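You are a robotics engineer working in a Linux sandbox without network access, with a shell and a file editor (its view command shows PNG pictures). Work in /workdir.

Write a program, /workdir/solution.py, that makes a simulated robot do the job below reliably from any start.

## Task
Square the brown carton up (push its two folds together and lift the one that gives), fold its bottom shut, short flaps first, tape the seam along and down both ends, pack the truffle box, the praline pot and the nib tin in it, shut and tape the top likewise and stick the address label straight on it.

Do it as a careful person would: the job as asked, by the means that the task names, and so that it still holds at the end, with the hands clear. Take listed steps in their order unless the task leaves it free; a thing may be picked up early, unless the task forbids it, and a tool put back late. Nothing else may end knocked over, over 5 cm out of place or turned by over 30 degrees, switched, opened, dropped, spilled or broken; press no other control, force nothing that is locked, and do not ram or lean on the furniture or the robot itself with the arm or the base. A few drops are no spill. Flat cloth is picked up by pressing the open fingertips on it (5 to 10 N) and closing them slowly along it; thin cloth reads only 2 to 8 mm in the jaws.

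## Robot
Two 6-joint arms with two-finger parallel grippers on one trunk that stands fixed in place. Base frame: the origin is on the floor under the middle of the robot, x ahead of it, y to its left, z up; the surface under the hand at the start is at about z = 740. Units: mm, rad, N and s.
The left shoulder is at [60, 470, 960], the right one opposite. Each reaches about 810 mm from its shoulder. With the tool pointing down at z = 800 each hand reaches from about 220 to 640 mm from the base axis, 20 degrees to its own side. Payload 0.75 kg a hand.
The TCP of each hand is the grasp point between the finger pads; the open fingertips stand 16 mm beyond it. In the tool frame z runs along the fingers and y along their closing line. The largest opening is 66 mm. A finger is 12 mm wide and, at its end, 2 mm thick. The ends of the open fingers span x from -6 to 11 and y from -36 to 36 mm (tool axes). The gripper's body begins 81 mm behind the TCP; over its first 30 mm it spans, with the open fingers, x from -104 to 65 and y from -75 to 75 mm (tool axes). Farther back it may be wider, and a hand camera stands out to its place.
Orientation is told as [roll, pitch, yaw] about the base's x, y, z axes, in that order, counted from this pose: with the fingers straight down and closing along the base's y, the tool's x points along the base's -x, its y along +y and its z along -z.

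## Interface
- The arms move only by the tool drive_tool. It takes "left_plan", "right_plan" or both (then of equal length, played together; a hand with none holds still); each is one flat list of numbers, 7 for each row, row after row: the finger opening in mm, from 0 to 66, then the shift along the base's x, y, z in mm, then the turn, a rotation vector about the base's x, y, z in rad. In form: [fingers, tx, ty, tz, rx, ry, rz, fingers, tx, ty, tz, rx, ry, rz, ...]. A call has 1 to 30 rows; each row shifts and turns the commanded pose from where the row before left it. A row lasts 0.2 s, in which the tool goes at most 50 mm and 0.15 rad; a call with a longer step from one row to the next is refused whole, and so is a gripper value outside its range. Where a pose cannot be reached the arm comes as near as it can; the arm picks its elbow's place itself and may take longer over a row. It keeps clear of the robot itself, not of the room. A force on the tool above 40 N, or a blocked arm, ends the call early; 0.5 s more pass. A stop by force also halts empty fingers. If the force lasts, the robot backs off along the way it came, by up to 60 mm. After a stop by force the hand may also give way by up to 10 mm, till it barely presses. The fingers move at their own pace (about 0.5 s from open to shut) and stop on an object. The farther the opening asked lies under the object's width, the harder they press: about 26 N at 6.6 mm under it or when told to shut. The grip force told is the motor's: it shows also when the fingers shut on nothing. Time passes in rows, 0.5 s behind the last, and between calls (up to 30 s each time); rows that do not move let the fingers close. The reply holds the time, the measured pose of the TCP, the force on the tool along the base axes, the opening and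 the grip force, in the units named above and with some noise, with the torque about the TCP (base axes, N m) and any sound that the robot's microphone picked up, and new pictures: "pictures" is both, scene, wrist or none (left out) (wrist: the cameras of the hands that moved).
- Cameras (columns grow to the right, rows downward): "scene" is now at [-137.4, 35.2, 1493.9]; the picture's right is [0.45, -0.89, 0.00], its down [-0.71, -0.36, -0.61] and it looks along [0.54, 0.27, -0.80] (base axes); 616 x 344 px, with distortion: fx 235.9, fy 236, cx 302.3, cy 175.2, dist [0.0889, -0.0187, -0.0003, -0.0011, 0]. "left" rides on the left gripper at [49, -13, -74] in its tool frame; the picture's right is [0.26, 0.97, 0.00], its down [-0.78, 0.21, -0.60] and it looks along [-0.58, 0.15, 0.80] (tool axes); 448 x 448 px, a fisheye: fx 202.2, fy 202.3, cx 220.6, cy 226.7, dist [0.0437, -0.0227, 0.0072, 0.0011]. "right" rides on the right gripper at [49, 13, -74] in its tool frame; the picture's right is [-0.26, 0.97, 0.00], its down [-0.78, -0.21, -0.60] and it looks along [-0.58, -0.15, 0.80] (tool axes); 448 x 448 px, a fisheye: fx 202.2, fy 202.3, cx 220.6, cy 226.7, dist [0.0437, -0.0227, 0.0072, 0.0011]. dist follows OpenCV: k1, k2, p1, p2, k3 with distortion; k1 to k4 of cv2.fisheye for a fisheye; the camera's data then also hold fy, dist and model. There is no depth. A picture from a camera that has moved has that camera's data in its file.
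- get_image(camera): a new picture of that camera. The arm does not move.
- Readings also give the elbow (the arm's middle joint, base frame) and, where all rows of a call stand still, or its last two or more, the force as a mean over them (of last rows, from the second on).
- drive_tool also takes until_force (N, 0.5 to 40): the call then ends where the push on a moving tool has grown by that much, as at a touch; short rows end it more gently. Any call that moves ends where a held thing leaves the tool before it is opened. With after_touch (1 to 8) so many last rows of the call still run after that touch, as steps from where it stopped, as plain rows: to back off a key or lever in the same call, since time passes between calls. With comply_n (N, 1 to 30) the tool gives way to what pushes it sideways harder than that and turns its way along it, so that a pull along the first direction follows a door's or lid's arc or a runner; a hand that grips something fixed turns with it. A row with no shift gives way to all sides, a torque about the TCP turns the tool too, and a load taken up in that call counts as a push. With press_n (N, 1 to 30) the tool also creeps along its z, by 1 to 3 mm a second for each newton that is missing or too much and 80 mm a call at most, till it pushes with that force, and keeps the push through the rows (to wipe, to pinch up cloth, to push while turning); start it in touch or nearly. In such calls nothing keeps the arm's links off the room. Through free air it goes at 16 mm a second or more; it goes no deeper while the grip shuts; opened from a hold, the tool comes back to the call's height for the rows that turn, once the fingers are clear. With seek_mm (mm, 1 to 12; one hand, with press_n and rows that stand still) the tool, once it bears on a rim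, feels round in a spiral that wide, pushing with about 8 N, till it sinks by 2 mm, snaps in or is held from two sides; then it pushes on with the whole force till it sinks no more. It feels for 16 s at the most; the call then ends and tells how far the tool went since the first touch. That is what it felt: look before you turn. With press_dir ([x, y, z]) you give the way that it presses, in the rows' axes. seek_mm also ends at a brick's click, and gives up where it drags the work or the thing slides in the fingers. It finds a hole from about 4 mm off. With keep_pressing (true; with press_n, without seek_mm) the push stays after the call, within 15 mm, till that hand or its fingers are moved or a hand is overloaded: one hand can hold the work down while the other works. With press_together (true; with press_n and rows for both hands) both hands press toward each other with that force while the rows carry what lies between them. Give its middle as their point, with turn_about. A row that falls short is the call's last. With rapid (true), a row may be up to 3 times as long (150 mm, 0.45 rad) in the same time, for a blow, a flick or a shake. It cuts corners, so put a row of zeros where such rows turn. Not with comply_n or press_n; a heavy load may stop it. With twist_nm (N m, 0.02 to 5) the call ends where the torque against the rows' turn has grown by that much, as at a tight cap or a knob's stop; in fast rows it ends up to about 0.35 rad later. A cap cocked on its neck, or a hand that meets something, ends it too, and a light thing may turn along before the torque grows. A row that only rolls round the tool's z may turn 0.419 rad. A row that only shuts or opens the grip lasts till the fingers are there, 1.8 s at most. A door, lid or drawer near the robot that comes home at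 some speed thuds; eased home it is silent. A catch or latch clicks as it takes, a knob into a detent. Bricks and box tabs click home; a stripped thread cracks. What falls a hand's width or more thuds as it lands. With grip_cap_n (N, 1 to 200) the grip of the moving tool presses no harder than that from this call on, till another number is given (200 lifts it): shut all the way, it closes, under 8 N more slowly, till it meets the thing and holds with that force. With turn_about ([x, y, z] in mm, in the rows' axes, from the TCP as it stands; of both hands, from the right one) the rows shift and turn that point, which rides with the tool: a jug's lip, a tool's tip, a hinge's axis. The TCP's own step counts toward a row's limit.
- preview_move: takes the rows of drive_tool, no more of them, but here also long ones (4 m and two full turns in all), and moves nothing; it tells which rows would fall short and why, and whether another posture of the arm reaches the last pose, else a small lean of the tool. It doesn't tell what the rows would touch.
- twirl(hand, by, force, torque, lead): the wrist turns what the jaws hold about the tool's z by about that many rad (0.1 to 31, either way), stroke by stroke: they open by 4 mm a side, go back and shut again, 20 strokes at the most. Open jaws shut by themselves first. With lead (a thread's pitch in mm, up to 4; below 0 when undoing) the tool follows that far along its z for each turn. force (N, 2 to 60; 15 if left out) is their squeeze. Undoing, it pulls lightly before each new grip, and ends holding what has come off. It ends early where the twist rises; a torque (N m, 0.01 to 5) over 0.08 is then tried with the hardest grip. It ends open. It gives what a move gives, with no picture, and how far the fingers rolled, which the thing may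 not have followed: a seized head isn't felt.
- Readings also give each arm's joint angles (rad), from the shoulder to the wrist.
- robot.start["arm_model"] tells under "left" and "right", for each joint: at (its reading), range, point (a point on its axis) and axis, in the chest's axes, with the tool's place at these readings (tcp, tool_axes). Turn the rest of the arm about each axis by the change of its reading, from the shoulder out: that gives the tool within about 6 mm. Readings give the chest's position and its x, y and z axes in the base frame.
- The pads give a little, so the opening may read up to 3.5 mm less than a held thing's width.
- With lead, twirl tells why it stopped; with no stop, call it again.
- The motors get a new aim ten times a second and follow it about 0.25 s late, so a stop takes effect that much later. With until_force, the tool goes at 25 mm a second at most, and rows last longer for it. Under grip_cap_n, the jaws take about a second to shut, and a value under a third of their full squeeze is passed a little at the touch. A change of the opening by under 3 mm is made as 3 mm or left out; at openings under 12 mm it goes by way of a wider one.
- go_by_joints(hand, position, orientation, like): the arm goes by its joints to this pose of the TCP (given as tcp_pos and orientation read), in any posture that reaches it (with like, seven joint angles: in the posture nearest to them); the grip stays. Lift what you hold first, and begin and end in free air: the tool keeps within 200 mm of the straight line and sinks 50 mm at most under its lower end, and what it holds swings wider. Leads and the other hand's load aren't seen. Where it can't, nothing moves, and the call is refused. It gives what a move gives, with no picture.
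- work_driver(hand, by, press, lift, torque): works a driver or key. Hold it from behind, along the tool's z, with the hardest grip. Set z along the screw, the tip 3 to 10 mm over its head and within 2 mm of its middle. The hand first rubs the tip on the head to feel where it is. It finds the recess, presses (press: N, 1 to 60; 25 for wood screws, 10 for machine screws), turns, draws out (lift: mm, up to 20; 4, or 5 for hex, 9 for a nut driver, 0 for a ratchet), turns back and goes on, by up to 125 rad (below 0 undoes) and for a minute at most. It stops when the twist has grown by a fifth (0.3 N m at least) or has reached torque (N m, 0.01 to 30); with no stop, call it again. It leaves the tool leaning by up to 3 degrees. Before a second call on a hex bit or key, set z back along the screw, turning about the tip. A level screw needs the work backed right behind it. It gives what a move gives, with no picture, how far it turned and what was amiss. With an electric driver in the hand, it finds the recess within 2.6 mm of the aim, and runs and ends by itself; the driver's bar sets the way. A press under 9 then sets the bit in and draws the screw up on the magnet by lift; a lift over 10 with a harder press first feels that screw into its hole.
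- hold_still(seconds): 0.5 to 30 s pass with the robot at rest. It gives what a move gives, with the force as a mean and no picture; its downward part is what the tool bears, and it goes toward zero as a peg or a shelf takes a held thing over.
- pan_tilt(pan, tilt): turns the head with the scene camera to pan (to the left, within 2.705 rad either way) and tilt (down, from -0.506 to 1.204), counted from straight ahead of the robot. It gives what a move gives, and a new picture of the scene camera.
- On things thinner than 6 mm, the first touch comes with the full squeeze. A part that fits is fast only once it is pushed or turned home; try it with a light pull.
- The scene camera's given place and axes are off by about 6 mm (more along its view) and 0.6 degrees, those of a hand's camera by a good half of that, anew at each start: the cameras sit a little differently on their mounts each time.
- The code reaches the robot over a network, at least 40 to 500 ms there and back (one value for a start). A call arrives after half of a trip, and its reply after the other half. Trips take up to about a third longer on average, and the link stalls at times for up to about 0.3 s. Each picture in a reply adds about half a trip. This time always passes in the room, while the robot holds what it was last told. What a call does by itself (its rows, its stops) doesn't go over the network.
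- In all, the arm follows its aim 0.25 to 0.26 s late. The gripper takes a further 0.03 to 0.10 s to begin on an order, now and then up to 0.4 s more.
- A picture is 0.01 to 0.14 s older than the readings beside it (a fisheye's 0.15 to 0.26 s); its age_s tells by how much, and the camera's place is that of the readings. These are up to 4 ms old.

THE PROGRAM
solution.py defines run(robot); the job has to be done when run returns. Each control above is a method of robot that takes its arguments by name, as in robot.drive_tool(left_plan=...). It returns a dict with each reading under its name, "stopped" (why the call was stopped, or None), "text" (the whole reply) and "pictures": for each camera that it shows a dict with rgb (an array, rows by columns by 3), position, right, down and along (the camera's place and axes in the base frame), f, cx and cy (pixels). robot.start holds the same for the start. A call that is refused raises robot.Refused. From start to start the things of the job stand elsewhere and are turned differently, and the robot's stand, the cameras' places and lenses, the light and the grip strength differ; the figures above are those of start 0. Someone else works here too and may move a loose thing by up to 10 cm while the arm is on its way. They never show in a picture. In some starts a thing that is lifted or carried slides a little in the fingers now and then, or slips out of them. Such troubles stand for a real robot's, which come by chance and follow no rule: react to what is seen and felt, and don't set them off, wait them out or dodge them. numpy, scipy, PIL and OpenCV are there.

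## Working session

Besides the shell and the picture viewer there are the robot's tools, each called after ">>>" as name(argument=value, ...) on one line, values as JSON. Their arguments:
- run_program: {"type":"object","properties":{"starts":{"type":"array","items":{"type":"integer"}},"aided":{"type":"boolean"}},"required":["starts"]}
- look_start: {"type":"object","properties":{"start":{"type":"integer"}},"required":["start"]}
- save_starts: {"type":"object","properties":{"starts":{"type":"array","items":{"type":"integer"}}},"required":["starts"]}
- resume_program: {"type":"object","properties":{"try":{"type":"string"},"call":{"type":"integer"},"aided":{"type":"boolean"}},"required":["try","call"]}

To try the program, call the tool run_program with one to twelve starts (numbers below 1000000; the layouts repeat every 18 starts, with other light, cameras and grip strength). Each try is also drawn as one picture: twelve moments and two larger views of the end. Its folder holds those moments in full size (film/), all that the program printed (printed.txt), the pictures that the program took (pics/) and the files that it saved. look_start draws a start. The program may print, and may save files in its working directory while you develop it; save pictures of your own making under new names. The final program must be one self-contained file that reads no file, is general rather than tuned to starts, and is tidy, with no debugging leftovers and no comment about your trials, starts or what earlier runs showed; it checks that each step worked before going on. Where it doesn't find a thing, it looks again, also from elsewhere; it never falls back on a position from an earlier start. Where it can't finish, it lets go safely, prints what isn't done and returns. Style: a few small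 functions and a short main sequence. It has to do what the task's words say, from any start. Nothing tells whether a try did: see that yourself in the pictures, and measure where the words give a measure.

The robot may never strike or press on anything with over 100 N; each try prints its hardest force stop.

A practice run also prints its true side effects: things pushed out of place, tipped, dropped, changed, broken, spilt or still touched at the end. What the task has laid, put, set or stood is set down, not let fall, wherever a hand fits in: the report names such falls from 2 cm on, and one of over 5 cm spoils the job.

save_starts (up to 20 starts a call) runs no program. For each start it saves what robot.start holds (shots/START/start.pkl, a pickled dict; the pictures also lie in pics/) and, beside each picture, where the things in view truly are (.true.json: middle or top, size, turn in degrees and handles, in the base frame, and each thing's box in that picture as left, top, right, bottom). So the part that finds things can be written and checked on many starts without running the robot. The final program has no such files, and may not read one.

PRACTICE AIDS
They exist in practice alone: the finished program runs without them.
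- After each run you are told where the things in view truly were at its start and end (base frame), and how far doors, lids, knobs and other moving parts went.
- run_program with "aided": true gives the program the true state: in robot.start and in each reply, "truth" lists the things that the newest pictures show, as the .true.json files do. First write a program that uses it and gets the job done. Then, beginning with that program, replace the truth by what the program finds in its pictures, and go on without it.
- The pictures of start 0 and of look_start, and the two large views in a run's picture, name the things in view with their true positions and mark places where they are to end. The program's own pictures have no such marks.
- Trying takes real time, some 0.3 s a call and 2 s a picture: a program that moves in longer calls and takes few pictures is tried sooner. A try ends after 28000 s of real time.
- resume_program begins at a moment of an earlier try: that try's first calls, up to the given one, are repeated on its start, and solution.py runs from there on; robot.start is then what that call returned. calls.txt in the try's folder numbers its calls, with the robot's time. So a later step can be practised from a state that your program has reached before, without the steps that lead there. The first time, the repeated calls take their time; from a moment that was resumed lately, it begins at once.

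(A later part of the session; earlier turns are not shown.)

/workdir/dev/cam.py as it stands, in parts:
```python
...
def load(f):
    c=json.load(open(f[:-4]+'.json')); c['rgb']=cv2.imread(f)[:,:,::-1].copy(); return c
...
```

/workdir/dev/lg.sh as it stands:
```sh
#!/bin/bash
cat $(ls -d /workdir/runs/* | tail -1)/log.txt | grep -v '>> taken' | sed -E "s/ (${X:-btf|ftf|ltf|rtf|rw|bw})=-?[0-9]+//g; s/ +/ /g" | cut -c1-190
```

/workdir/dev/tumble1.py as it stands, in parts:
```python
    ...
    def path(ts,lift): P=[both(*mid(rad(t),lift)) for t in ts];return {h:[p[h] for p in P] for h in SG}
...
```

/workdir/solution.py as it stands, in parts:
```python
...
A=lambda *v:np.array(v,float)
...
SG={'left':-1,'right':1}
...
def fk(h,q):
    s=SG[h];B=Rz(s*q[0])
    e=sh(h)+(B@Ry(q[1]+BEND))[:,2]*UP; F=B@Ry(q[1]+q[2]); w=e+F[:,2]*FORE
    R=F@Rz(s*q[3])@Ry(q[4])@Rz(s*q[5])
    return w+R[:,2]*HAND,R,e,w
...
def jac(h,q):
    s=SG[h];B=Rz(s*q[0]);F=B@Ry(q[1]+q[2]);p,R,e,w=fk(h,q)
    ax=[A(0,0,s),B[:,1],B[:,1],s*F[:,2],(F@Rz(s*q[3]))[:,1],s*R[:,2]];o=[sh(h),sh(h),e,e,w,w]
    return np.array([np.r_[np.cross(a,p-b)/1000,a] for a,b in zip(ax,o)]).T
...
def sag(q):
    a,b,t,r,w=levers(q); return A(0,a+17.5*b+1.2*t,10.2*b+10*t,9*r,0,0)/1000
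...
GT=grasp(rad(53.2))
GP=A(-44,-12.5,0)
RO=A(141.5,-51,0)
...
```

```bash
cd /workdir; X='btf|ltf|rtf|rw|bw|lw|lbf|rbf' dev/lg.sh | tail -n +10| sed -E 's/ w0.0//g; s/ c \[.*//; s/expect [^]]*\]//; s/\| bbf=90 fbf=90//' ; n=$(python3 -c "import pickle,glob;print(len(pickle.load(open(sorted(glob.glob('runs/*'))[-1]+'/log.pkl','rb'))))"); S=400 N=4 W=55 C=[400,-140,930] python3 dev/show.py - scene,left,right $(seq $((n-6)) $n)
```

```text
11 travel t267 R [ 602 -392 1045] e[ 2.3 5.8 17.2] 3.0d F[-10 3 -5] w21.6 
 gun c in tool [ 25.63 -13.39 37. ]  gam 53.3 yaw 0.2 M [-0.22 -0.12 -0.13]
12 t269 R [ 592 -387 979] e[ 1.3 -0.9 3.2] 1.0d F[ 5 -1 -3] w21.6 
 phi 45 s,z [-150.2 -38.5] lat -2.7 M 0.09
13 near t271 R [ 582 -373 973] e[ 1.1 -0.6 -3.4] 0.6d F[12 -3 -6] w21.6 
 phi 45 s,z [-132.6 -45.8] lat -0.2 M 0.10
 >> heard: rip
14 touch t272 R [ 577 -364 978] e[-0.8 2.8 2.1] 1.0d F[13 -4 -6] w21.6 
 phi 44 s,z [-123.9 -42.3] lat -2.2 M 0.50
15 z-42 t273 R [ 575 -363 982] e[-2.7 4.7 5.7] 2.0d F[14 -7 -5] w22.1 
 phi 43 s,z [-123.2 -42.4] lat -4.1 M 0.84
 >> heard: rip
16 z-22 t275 R [ 574 -359 1000] e[-3.3 8. 4.5] 2.5d F[ 7 -5 -9] w22.9 
 phi 41 s,z [-124.7 -30.1] lat -5.0 M 0.91
 >> heard: rip
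17 z-4 t276 R [ 574 -358 1020] e[-3.5 8.8 6.5] 2.6d F[ 6 -6 -9] w22.9 
 phi 41 s,z [-123.9 -10.1] lat -5.6 M 0.89
18 up t278 R [ 577 -364 1033] e[-1.1 4.1 0.3] 0.9d F[ 4 0 -8] w22.1 
 phi 42 s,z [-126.9 5.7] lat 0.2 M 0.13
19 over t281 R [ 549 -329 1061] e[-1.9 2.3 1.8] 0.3d F[11 -1 -2] w21.8 
 phi 33 s,z [-102.3 10.6] lat 0.2 M -0.13
 >> heard: rip
20 s12 t282 R [ 547 -339 1052] e[-3.7 -7.9 -4.2] 4.4d F[7 1 7] w23.1 
 phi 38 s,z [-99.3 11.9] lat 14.3 M -1.61
 >> heard: rip
21 s50 t285 R [ 517 -303 1071] e[ -0.5 -15.6 -0.3] 5.6d F[ 7 -1 9] w23.1 
 phi 29 s,z [-74.4 12.2] lat 13.4 M -1.17
 >> heard: rip, rip
22 s85 t288 R [ 485 -257 1087] e[ 1. -14.7 -0.1] 5.6d F[4 0 4] w22.9 
 phi 20 s,z [-41.5 11.8] lat 12.2 M -0.69
23 Loff t290 L [380 -98 969] e[ 2.9 0.9 -3.7] 0.4d F[ 5 -11 -2] w66.0 | 
24 t293 L [422 -42 962] e[ 2.6 3. -2.7] 0.5d F[-9 8 -1] | 
25 t295 L [421 -44 933] e[1.5 0.8 0.7] 0.5d F[ 2 -1 4] | 
26 Lhold t296 L [422 -41 928] e[2.8 3.9 1.1] 3.0d F[ 2 -1 20] | 
 >> heard: rip, rip, rip
27 s130 t301 R [ 421 -166 1109] e[ 0.3 -8.6 -2.2] 4.1d F[-3 -4 1] w22.6 
 phi 1 s,z [11. 11.5] lat 9.1 M -0.31
 >> heard: rip, rip
28 s175 t307 R [ 343 -60 1105] e[-1.9 -3.7 -5.4] 2.8d F[-1 -6 0] w21.6 
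 phi -28 s,z [50.5 11.1] lat 10.7 M 0.26
 >> heard: rip
29 s218 t313 R [ 272 31 1065] e[ -5.8 -2.2 -14.1] 3.2d F[ 0 -12 0] w22.6 
 phi -54 s,z [94.3 11.9] lat 14.2 M 0.62
30 out t315 R [ 259 55 1076] e[ 1.9 -6.4 4. ] 5.2d F[ -1 -15 -7] w21.6 
 phi -56 s,z [114.2 27.9] lat 6.4 M -0.43
31 down t317 R [ 257 58 1054] e[ 0.5 -2.9 3.9] 5.6d F[ 1 19 0] w21.6 
 phi -57 s,z [114.9 9.8] lat 0.8 M 0.02
32 z-8 t318 R [ 292 37 1059] e[ 33.7 -22. 8.6] 10.2d F[ 2 11 -5] w21.6 
 phi -61 s,z [70.5 22.3] lat -1.0 M -0.41
33 z-30 t320 R [ 291 39 1044] e[ 32.5 -20.5 15.5] 11.0d F[ 2 17 1] w21.6 
 phi -63 s,z [69.1 12.5] lat -2.6 M 0.21
34 z-55 t322 R [ 290 41 1029] e[ 32.2 -18.4 25.4] 11.8d F[1 4 6] w22.6 
 phi -68 s,z [61.3 12. ] lat -5.8 M 0.86
35 P-42 t324 R [ 295 25 1050] e[ 20.2 -12.4 27.2] 11.1d F[ 1 11 8] w23.1 
 phi -59 s,z [63.6 10.1] lat -9.2 M 1.27
 >> heard: rip
36 P-34 t326 R [ 309 6 1066] e[ 20.4 -12.4 32. ] 11.7d F[ 0 9 11] w23.4 
 phi -53 s,z [53.9 12. ] lat -14.8 M 1.46
37 P-26 t328 R [ 323 -12 1082] e[ 20.8 -13.1 38.9] 12.0d F[-1 6 15] w23.7 
 phi -44 s,z [52.8 10.3] lat -18.3 M 1.50
 >> heard: rip
38 off t330 R [ 304 16 1074] e[19.8 -9. 26.7] 9.6d F[ 0 -7 9] w28.1  ftf=3
 phi -48 s,z [76.6 10.5] lat -14.4 M 1.89
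 >> heard: rip
39 off t333 R [ 286 19 1139] e[ 2.4 -6.1 1.2] 4.1d F[ -2 -12 -10] w22.1 
 phi -27 s,z [149. 43.8] lat 8.7 M -0.29
 >> heard: snap
41 travel t340 R [ 546 -326 1189] e[-1.3 0.8 -0.9] 1.7d F[ 6 0 -4] w22.1 
42 Loff t342 L [418 -45 966] e[-1. -0.1 -6.2] 0.7d F[ 0 -1 -4] | 
45 travel t351 L [259 53 966] e[-1.4 -2.8 2.4] 0.6d F[0 0 2] 
 box [ 405. -140. 864.] a [-0.6 0.8 -0. ]
```

View /tmp/m.png

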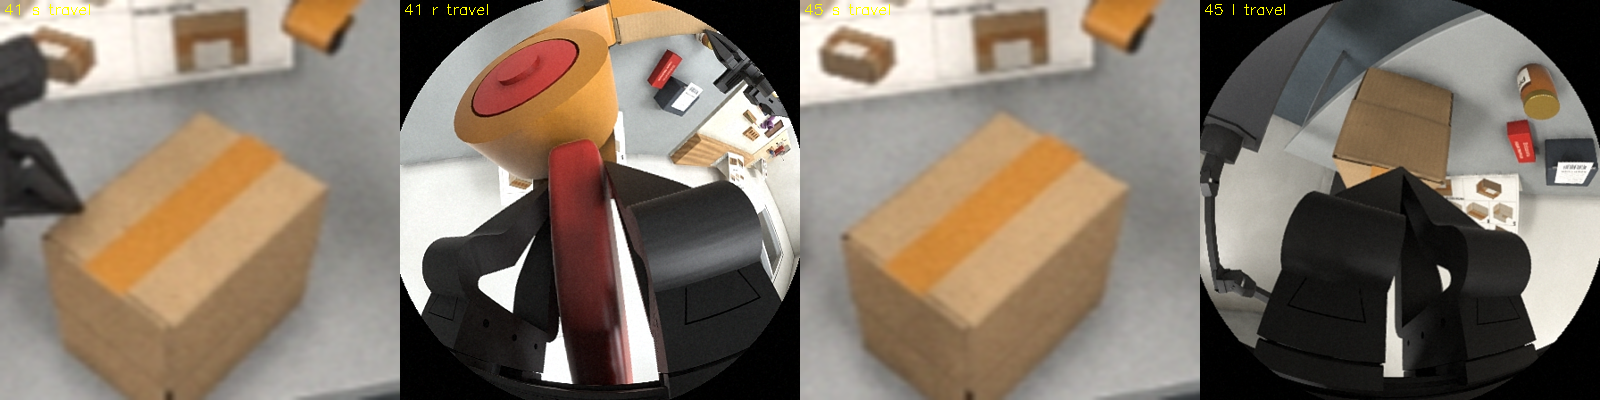

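```bash
cd /workdir
cat > /tmp/t.py <<'E'
import sys,os,pickle,glob;os.chdir('/tmp');sys.path.insert(0,'/workdir')
from solution import *
D={h:[] for h in SG}
for run in ('024','028','037','038'):
    L=pickle.load(open(glob.glob('/workdir/runs/%s*'%run)[0]+'/log.pkl','rb'))
    for i,r in enumerate(L):
        for h in SG:
            if 'qr_'+h in r and r.get('tag') in('travel','over','off','near') and r[h+'_finger_force']<30:
                q=r['qr_'+h];tau=jac(h,q).T@np.r_[r[h+'_ft_force'],r[h+'_moment']]
                D[h].append(np.r_[tau,r['dir_'+h],r['qc_'+h]-q+sag(q),q])
for h in SG:
    d=np.array(D[h]);print(h,len(d))
    for j in range(6):
        m=abs(d[:,6+j])>.9;Am=np.c_[np.ones(m.sum()),d[m,6+j]];x=np.linalg.lstsq(Am,d[m,j],rcond=None)[0]
        print(j,'std %.3f'%d[:,j].std(),'fit',x.round(3).tolist(),'res %.3f'%(d[m,j]-Am@x).std(),'max %.2f'%abs(d[:,j]).max())
L=pickle.load(open(glob.glob('/workdir/runs/039*')[0]+'/log.pkl','rb'))
at=(RO-GP)@GT;com=(A(30,0,0)-GP)@GT;t=A(-.6,.8,0)
for run in('039','040'):
  L=pickle.load(open(glob.glob('/workdir/runs/%s*'%run)[0]+'/log.pkl','rb'))
  for i,r in enumerate(L):
    if 'qr_right' in r and 11<=i<=41 and r.get('tag','L')[:1]!='L':
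        h='right';q=r['qr_'+h];J=jac(h,q);R=fk(h,r['q_'+h])[1];tau=J.T@np.r_[r[h+'_ft_force'],r[h+'_moment']]
        wr=lambda p,f:J.T@np.r_[f,np.cross(R@p,f)/1000]
        tau-=wr(com,-Z*4);sg=A(.15,3,1.2,.08,.12,.05)
        Am=np.c_[wr(at,Z),wr(at,t)]/sg[:,None];x=np.linalg.lstsq(Am,tau/sg,rcond=None)[0]
        print(run,i,r['tag'],tau,'Fz,Ft',x)
E
python3 /tmp/t.py
```

```text
left 26
0 std 0.509 fit [0.264, 0.333] res 0.472 max 1.77
1 std 0.326 fit [0.285, 0.168] res 0.322 max 1.44
2 std 1.330 fit [0.511, -1.579] res 0.763 max 2.85
3 std 0.147 fit [-0.037, -0.066] res 0.126 max 0.43
4 std 1.027 fit [-0.034, -0.571] res 1.005 max 2.54
5 std 0.024 fit [-0.005, 0.013] res 0.020 max 0.06
right 26
0 std 0.461 fit [0.072, 0.079] res 0.456 max 1.30
1 std 0.878 fit [0.274, -0.612] res 0.637 max 1.85
2 std 1.217 fit [0.317, -0.868] res 0.905 max 2.91
3 std 0.173 fit [0.015, 0.031] res 0.171 max 0.41
4 std 1.014 fit [0.029, -0.048] res 1.013 max 2.41
5 std 0.034 fit [0.003, 0.001] res 0.034 max 0.07
039 11 travel [ 2.1  -0.09  1.83 -0.26  1.91 -0.01] Fz,Ft [-3.82  5.45]
039 12  [-1.    0.2  -1.37  0.32 -1.14  0.  ] Fz,Ft [ 2.1  -2.88]
039 13 touch [-2.48  1.48 -1.75  0.14 -2.24  0.  ] Fz,Ft [ 3.16 -6.22]
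039 14 f1.5 [-2.85  1.11 -2.34  0.05 -2.69 -0.16] Fz,Ft [ 2.91 -7.27]
039 15 f1.5 [-1.76  2.24  0.09 -0.68 -1.54 -0.18] Fz,Ft [-0.42 -4.04]
039 16 f3 [-3.39  1.83 -0.65 -0.93 -2.09 -0.23] Fz,Ft [ 0.48 -7.16]
039 17 f3 [-2.74  2.75  0.32 -1.2  -1.84 -0.28] Fz,Ft [-1.   -5.78]
039 18 f4.5 [-3.79  1.14 -1.19 -1.11 -2.14 -0.41] Fz,Ft [ 0.24 -7.97]
039 19 f4.5 [-3.19  2.18  0.17 -1.37 -1.71 -0.41] Fz,Ft [-1.12 -6.51]
039 20 up [-0.5   2.34  0.83 -0.44 -0.76  0.02] Fz,Ft [-0.5  -1.35]
039 21 over [-1.23  1.39 -1.48  0.32 -1.87  0.04] Fz,Ft [ 2.89 -3.91]
039 22 s15 [-0.4  -1.17 -1.51  1.5  -0.52  0.45] Fz,Ft [ 5.99 -1.56]
039 23 s50 [-1.12 -0.46 -2.46  0.99 -1.36  0.28] Fz,Ft [ 7.02 -3.31]
039 24 s85 [-0.55  0.28 -1.86  0.51 -1.27  0.14] Fz,Ft [ 6.05 -2.11]
039 27  [-0.91  0.77 -1.33  0.17 -1.21  0.08] Fz,Ft [ 5.16 -2.64]
039 28  [-1.02  0.68 -1.21  0.14 -1.12  0.11] Fz,Ft [ 5.18 -2.69]
039 30 s130 [0.13 0.57 2.16 0.2  1.17 0.11] Fz,Ft [-7.42  1.29]
039 31 s175 [-1.1  -1.93  0.49 -0.45  1.35 -0.11] Fz,Ft [-4.06 -3.04]
039 32 s215 [-1.4  -2.47  0.68 -1.05  2.38 -0.4 ] Fz,Ft [ 0.58 -4.58]
039 33 out [-1.64  0.3   1.83  0.34  2.47  0.02] Fz,Ft [-6.6  -5.08]
039 34 down [ 2.7   0.38 -2.48 -0.23 -3.46  0.02] Fz,Ft [7.82 7.72]
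039 35 z-12 [ 3.52 -0.06 -3.07  0.1  -3.84  0.19] Fz,Ft [7.86 9.37]
039 36 z-32 [ 1.29  0.62 -0.7   0.34 -1.38  0.18] Fz,Ft [1.28 3.38]
039 37 z-52 [ 1.17 -0.94 -1.48  0.06 -1.04  0.15] Fz,Ft [1.95 2.96]
039 38 P-33 [ 3.03  0.3  -2.91  0.15 -2.96  0.21] Fz,Ft [8.48 7.55]
039 39 P-22 [ 2.57 -0.69 -3.23  0.09 -2.4   0.16] Fz,Ft [10.43  5.7 ]
039 40 P-12 [ 2.88 -1.9  -4.41  0.38 -2.6   0.3 ] Fz,Ft [13.06  5.28]
039 41 off [-0.52  0.76  2.45  0.34  1.46  0.01] Fz,Ft [-9.63 -1.41]
040 11 travel [ 2.24 -0.42  1.46 -0.29  1.9   0.04] Fz,Ft [-2.97  5.72]
040 12  [-0.61 -0.33 -1.1   0.36 -0.67  0.02] Fz,Ft [ 1.56 -1.85]
040 13 near [-2.6   1.56 -1.68  0.15 -2.34  0.01] Fz,Ft [ 2.58 -6.62]
040 14 touch [-3.37  1.54 -2.02 -0.21 -2.8  -0.22] Fz,Ft [ 1.63 -8.24]
040 15 z-42 [-5.15  0.77 -2.91 -0.37 -3.39 -0.36] Fz,Ft [  2.18 -11.79]
040 16 z-22 [-3.52  2.54 -0.3  -1.28 -2.32 -0.46] Fz,Ft [-1.56 -7.7 ]
040 17 z-4 [-3.88  2.31 -0.26 -1.33 -2.2  -0.41] Fz,Ft [-1.04 -8.27]
040 18 up [-0.49  2.    0.44 -0.27 -0.94  0.01] Fz,Ft [-0.16 -1.57]
040 19 over [-1.99  0.58 -2.09  0.55 -1.97  0.09] Fz,Ft [ 5.58 -5.44]
040 20 s12 [-0.43 -3.79 -4.01  3.33 -0.72  0.97] Fz,Ft [14.91 -2.21]
040 21 s50 [-1.58 -4.66 -5.43  2.43 -1.44  0.67] Fz,Ft [16.28 -4.19]
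040 22 s85 [-0.79 -3.19 -3.73  1.34 -1.35  0.45] Fz,Ft [12.39 -2.18]
040 24  [-0.89 -2.97 -3.51  1.18 -1.36  0.4 ] Fz,Ft [11.89 -2.39]
040 25  [-0.44 -3.43 -3.46  1.33 -1.08  0.41] Fz,Ft [10.75 -1.38]
040 27 s130 [-0.49 -3.2  -1.51  0.02  0.14  0.11] Fz,Ft [ 0.41 -0.16]
040 28 s175 [-1.17 -2.99 -0.64 -1.19  1.   -0.26] Fz,Ft [ 1.54 -3.07]
040 29 s218 [-2.38 -2.78  0.56 -1.61  2.55 -0.49] Fz,Ft [ 1.74 -6.3 ]
040 30 out [-2.41 -0.15  1.29  0.15  2.82 -0.01] Fz,Ft [-5.24 -6.76]
040 31 down [ 3.03 -0.21 -2.03 -0.48 -3.45 -0.15] Fz,Ft [7.04 8.36]
040 32 z-8 [ 1.9   1.46 -0.53  0.44 -2.27 -0.03] Fz,Ft [1.46 4.97]
040 33 z-30 [ 2.95 -0.97 -2.36 -1.1  -2.96 -0.31] Fz,Ft [7.77 7.72]
040 34 z-55 [ 0.21 -4.07 -2.09 -2.51 -0.03 -0.71] Fz,Ft [9.28 0.93]
040 35 P-42 [ 1.84 -4.33 -3.77 -3.06 -1.13 -0.93] Fz,Ft [15.12  4.7 ]
040 36 P-34 [ 2.33 -5.5  -4.84 -3.48 -1.11 -0.96] Fz,Ft [19.26  5.19]
040 37 P-26 [ 1.98 -8.01 -6.37 -3.76 -0.74 -0.94] Fz,Ft [22.13  3.56]
040 38 off [-1.39 -6.55 -2.28 -3.74  1.84 -1.3 ] Fz,Ft [14.23 -4.43]
040 39 off [-1.71  0.75  2.34  0.18  2.43  0.06] Fz,Ft [-10.31  -4.99]
040 41 travel [-0.73  1.1  -0.49 -0.24 -1.21  0.03] Fz,Ft [ 4.94 -2.42]
```

```bash
cd /workdir; cat > /tmp/t.py <<'E'
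import sys,os,pickle,glob;os.chdir('/tmp');sys.path.insert(0,'/workdir')
from solution import *
for h in SG:
    Am=[];y=[];Af=[];yf=[]
    for run in ('024','028','037','038'):
        L=pickle.load(open(glob.glob('/workdir/runs/%s*'%run)[0]+'/log.pkl','rb'))
        for i,r in enumerate(L):
            if 'qr_'+h in r and r.get('tag') in('travel','over','off','near','') and not 15<r[h+'_width']<25:
                q=r['qr_'+h];J=jac(h,q);d=r['dir_'+h]
                if abs(d).min()<.5 or np.linalg.norm(r[h+'_moment'])>.5: continue
                Am.append(J[3:]*d);y.append(r[h+'_moment']);Af.append(np.linalg.inv(J[:3,:3]).T*d[:3]);yf.append(r[h+'_ft_force'])
    Am=np.vstack(Am);y=np.concatenate(y);x=np.linalg.lstsq(Am,y,rcond=None)[0];print(h,len(y)//3,'M std',y.std().round(3),'fit',x.round(3).tolist(),'res',(y-Am@x).std().round(3))
    Af=np.vstack(Af);yf=np.concatenate(yf);x=np.linalg.lstsq(Af,yf,rcond=None)[0];print('   F std',yf.std().round(2),x,'res',(yf-Af@x).std().round(2))
at=(RO-GP)@GT;com=(A(30,0,0)-GP)@GT;t=A(-.6,.8,0)
for run in('039','040'):
  L=pickle.load(open(glob.glob('/workdir/runs/%s*'%run)[0]+'/log.pkl','rb'))
  for i,r in enumerate(L):
    if 'qr_right' in r and 11<=i<=(41 if run=='039' else 31) and r.get('tag','L')[:1] not in('L',''):
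        h='right';R=fk(h,r['q_'+h])[1];M=A(*r[h+'_moment'])-np.cross(R@com,-Z*4)/1000;w=np.cross(Z,t);p=R@at/1000
        print(run,i,r['tag'],'Mt,Mw,Mz',A(M@t,M@w,M[2]),'Fz %.1f'%(M@w/(np.cross(p,Z)@w)),'Ft %.1f'%(M@w/(np.cross(p,t)@w)),r['dir_right'][3:])
E
python3 /tmp/t.py
```

```text
left 70 M std 0.085 fit [0.005, 0.033, 0.053, -0.047, -0.099, -0.005] res 0.058
   F std 3.48 [ 0.12 -0.4  -0.95] res 2.16
right 70 M std 0.097 fit [-0.006, -0.004, 0.003, -0.036, -0.125, -0.004] res 0.062
   F std 3.76 [ 0.05 -1.15 -0.81] res 2.15
039 11 travel Mt,Mw,Mz [-0.11  0.04 -0.13] Fz -0.3 Ft -0.3 [ 1.  1. -1.]
039 13 touch Mt,Mw,Mz [ 0.1  -0.07  0.18] Fz 0.5 Ft 0.6 [ 1. -1. -1.]
039 14 f1.5 Mt,Mw,Mz [0.13 0.26 0.09] Fz -1.8 Ft -2.2 [ 1. -1. -1.]
039 15 f1.5 Mt,Mw,Mz [-0.12  0.31 -0.17] Fz -2.1 Ft -2.6 [-1.  1.  1.]
039 16 f3 Mt,Mw,Mz [ 0.08  0.5  -0.13] Fz -3.4 Ft -4.2 [-1.  1.  1.]
039 17 f3 Mt,Mw,Mz [-0.11  0.52 -0.23] Fz -3.5 Ft -4.3 [-1.  1.  1.]
039 18 f4.5 Mt,Mw,Mz [0.18 0.74 0.  ] Fz -5.1 Ft -6.2 [-1.  1.  1.]
039 19 f4.5 Mt,Mw,Mz [-0.15  0.67 -0.23] Fz -4.5 Ft -5.6 [-1.  1.  1.]
039 20 up Mt,Mw,Mz [-0.16 -0.04 -0.14] Fz 0.3 Ft 0.3 [-1.  1.  1.]
039 21 over Mt,Mw,Mz [ 0.11 -0.09  0.15] Fz 0.6 Ft 0.8 [ 1.   -1.   -0.38]
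039 22 s15 Mt,Mw,Mz [-0.27 -0.73 -0.18] Fz 4.9 Ft 6.2 [ 1. -1. -1.]
039 23 s50 Mt,Mw,Mz [ 0.09 -0.51  0.14] Fz 4.1 Ft 3.6 [-1. -1.  1.]
039 24 s85 Mt,Mw,Mz [ 0.08 -0.29  0.09] Fz 3.0 Ft 1.8 [-1. -1.  1.]
039 30 s130 Mt,Mw,Mz [-0.19 -0.19 -0.01] Fz 4.6 Ft 1.0 [-1.  1.  1.]
039 31 s175 Mt,Mw,Mz [-0.08  0.1   0.1 ] Fz 2.5 Ft -0.5 [-1.  1.  1.]
039 32 s215 Mt,Mw,Mz [-0.09  0.65  0.12] Fz 6.3 Ft -4.1 [-1.  1. -1.]
039 33 out Mt,Mw,Mz [-0.02 -0.17  0.14] Fz -1.7 Ft 1.1 [-1.  1. -1.]
039 34 down Mt,Mw,Mz [ 0.    0.12 -0.15] Fz 1.2 Ft -0.8 [ 0.77 -1.    1.  ]
039 35 z-12 Mt,Mw,Mz [ 0.07 -0.26 -0.12] Fz -2.5 Ft 1.6 [ 0.95 -1.    1.  ]
039 36 z-32 Mt,Mw,Mz [-0.13 -0.3   0.1 ] Fz -2.9 Ft 1.9 [ 0.97 -1.    1.  ]
039 37 z-52 Mt,Mw,Mz [ 0.15 -0.3  -0.11] Fz -2.9 Ft 1.9 [ 0.47 -1.    1.  ]
039 38 P-33 Mt,Mw,Mz [-0.03 -0.19 -0.12] Fz -2.9 Ft 1.1 [ 1. -1.  1.]
039 39 P-22 Mt,Mw,Mz [ 0.07 -0.14 -0.12] Fz -4.2 Ft 0.7 [ 1.   -1.    0.87]
039 40 P-12 Mt,Mw,Mz [ 0.2  -0.28 -0.2 ] Fz 195.9 Ft 1.5 [ 1. -1. -1.]
039 41 off Mt,Mw,Mz [-0.11 -0.1   0.07] Fz 222.7 Ft 0.5 [-0.1  1.   1. ]
040 11 travel Mt,Mw,Mz [ 0.03  0.06 -0.13] Fz -0.4 Ft -0.7 [ 1.  1. -1.]
040 13 near Mt,Mw,Mz [ 0.09 -0.08  0.18] Fz 0.5 Ft 0.8 [ 1. -1. -1.]
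040 14 touch Mt,Mw,Mz [0.13 0.33 0.15] Fz -2.0 Ft -3.2 [ 1. -1. -1.]
040 15 z-42 Mt,Mw,Mz [0.21 0.66 0.09] Fz -4.1 Ft -6.6 [ 1. -1. -1.]
040 16 z-22 Mt,Mw,Mz [-0.1   0.73 -0.17] Fz -4.5 Ft -7.3 [-1.  1.  1.]
040 17 z-4 Mt,Mw,Mz [-0.1   0.71 -0.24] Fz -4.4 Ft -7.1 [-1.  1.  1.]
040 18 up Mt,Mw,Mz [-0.16 -0.04 -0.15] Fz 0.3 Ft 0.4 [-1.  1.  1.]
040 19 over Mt,Mw,Mz [-0.03 -0.26  0.11] Fz 1.8 Ft 2.0 [-1. -1.  1.]
040 20 s12 Mt,Mw,Mz [-0.26 -1.72  0.  ] Fz 13.3 Ft 12.5 [-0.33 -1.   -1.  ]
040 21 s50 Mt,Mw,Mz [-0.01 -1.23  0.15] Fz 11.5 Ft 7.9 [-1. -1.  1.]
040 22 s85 Mt,Mw,Mz [-0.25 -0.72 -0.08] Fz 8.6 Ft 4.2 [-1. -1.  1.]
040 27 s130 Mt,Mw,Mz [ 0.01 -0.25  0.04] Fz 9.2 Ft 1.3 [-1.  1.  1.]
040 28 s175 Mt,Mw,Mz [-0.2   0.44  0.12] Fz 9.1 Ft -2.4 [-1.  1.  1.]
040 29 s218 Mt,Mw,Mz [-0.07  0.87  0.13] Fz 7.7 Ft -5.8 [-1.  1. -1.]
040 30 out Mt,Mw,Mz [ 0.06 -0.15  0.12] Fz -1.2 Ft 1.1 [-1.  1. -1.]
040 31 down Mt,Mw,Mz [ 0.08  0.29 -0.15] Fz 2.2 Ft -2.2 [ 1. -1.  1.]
```

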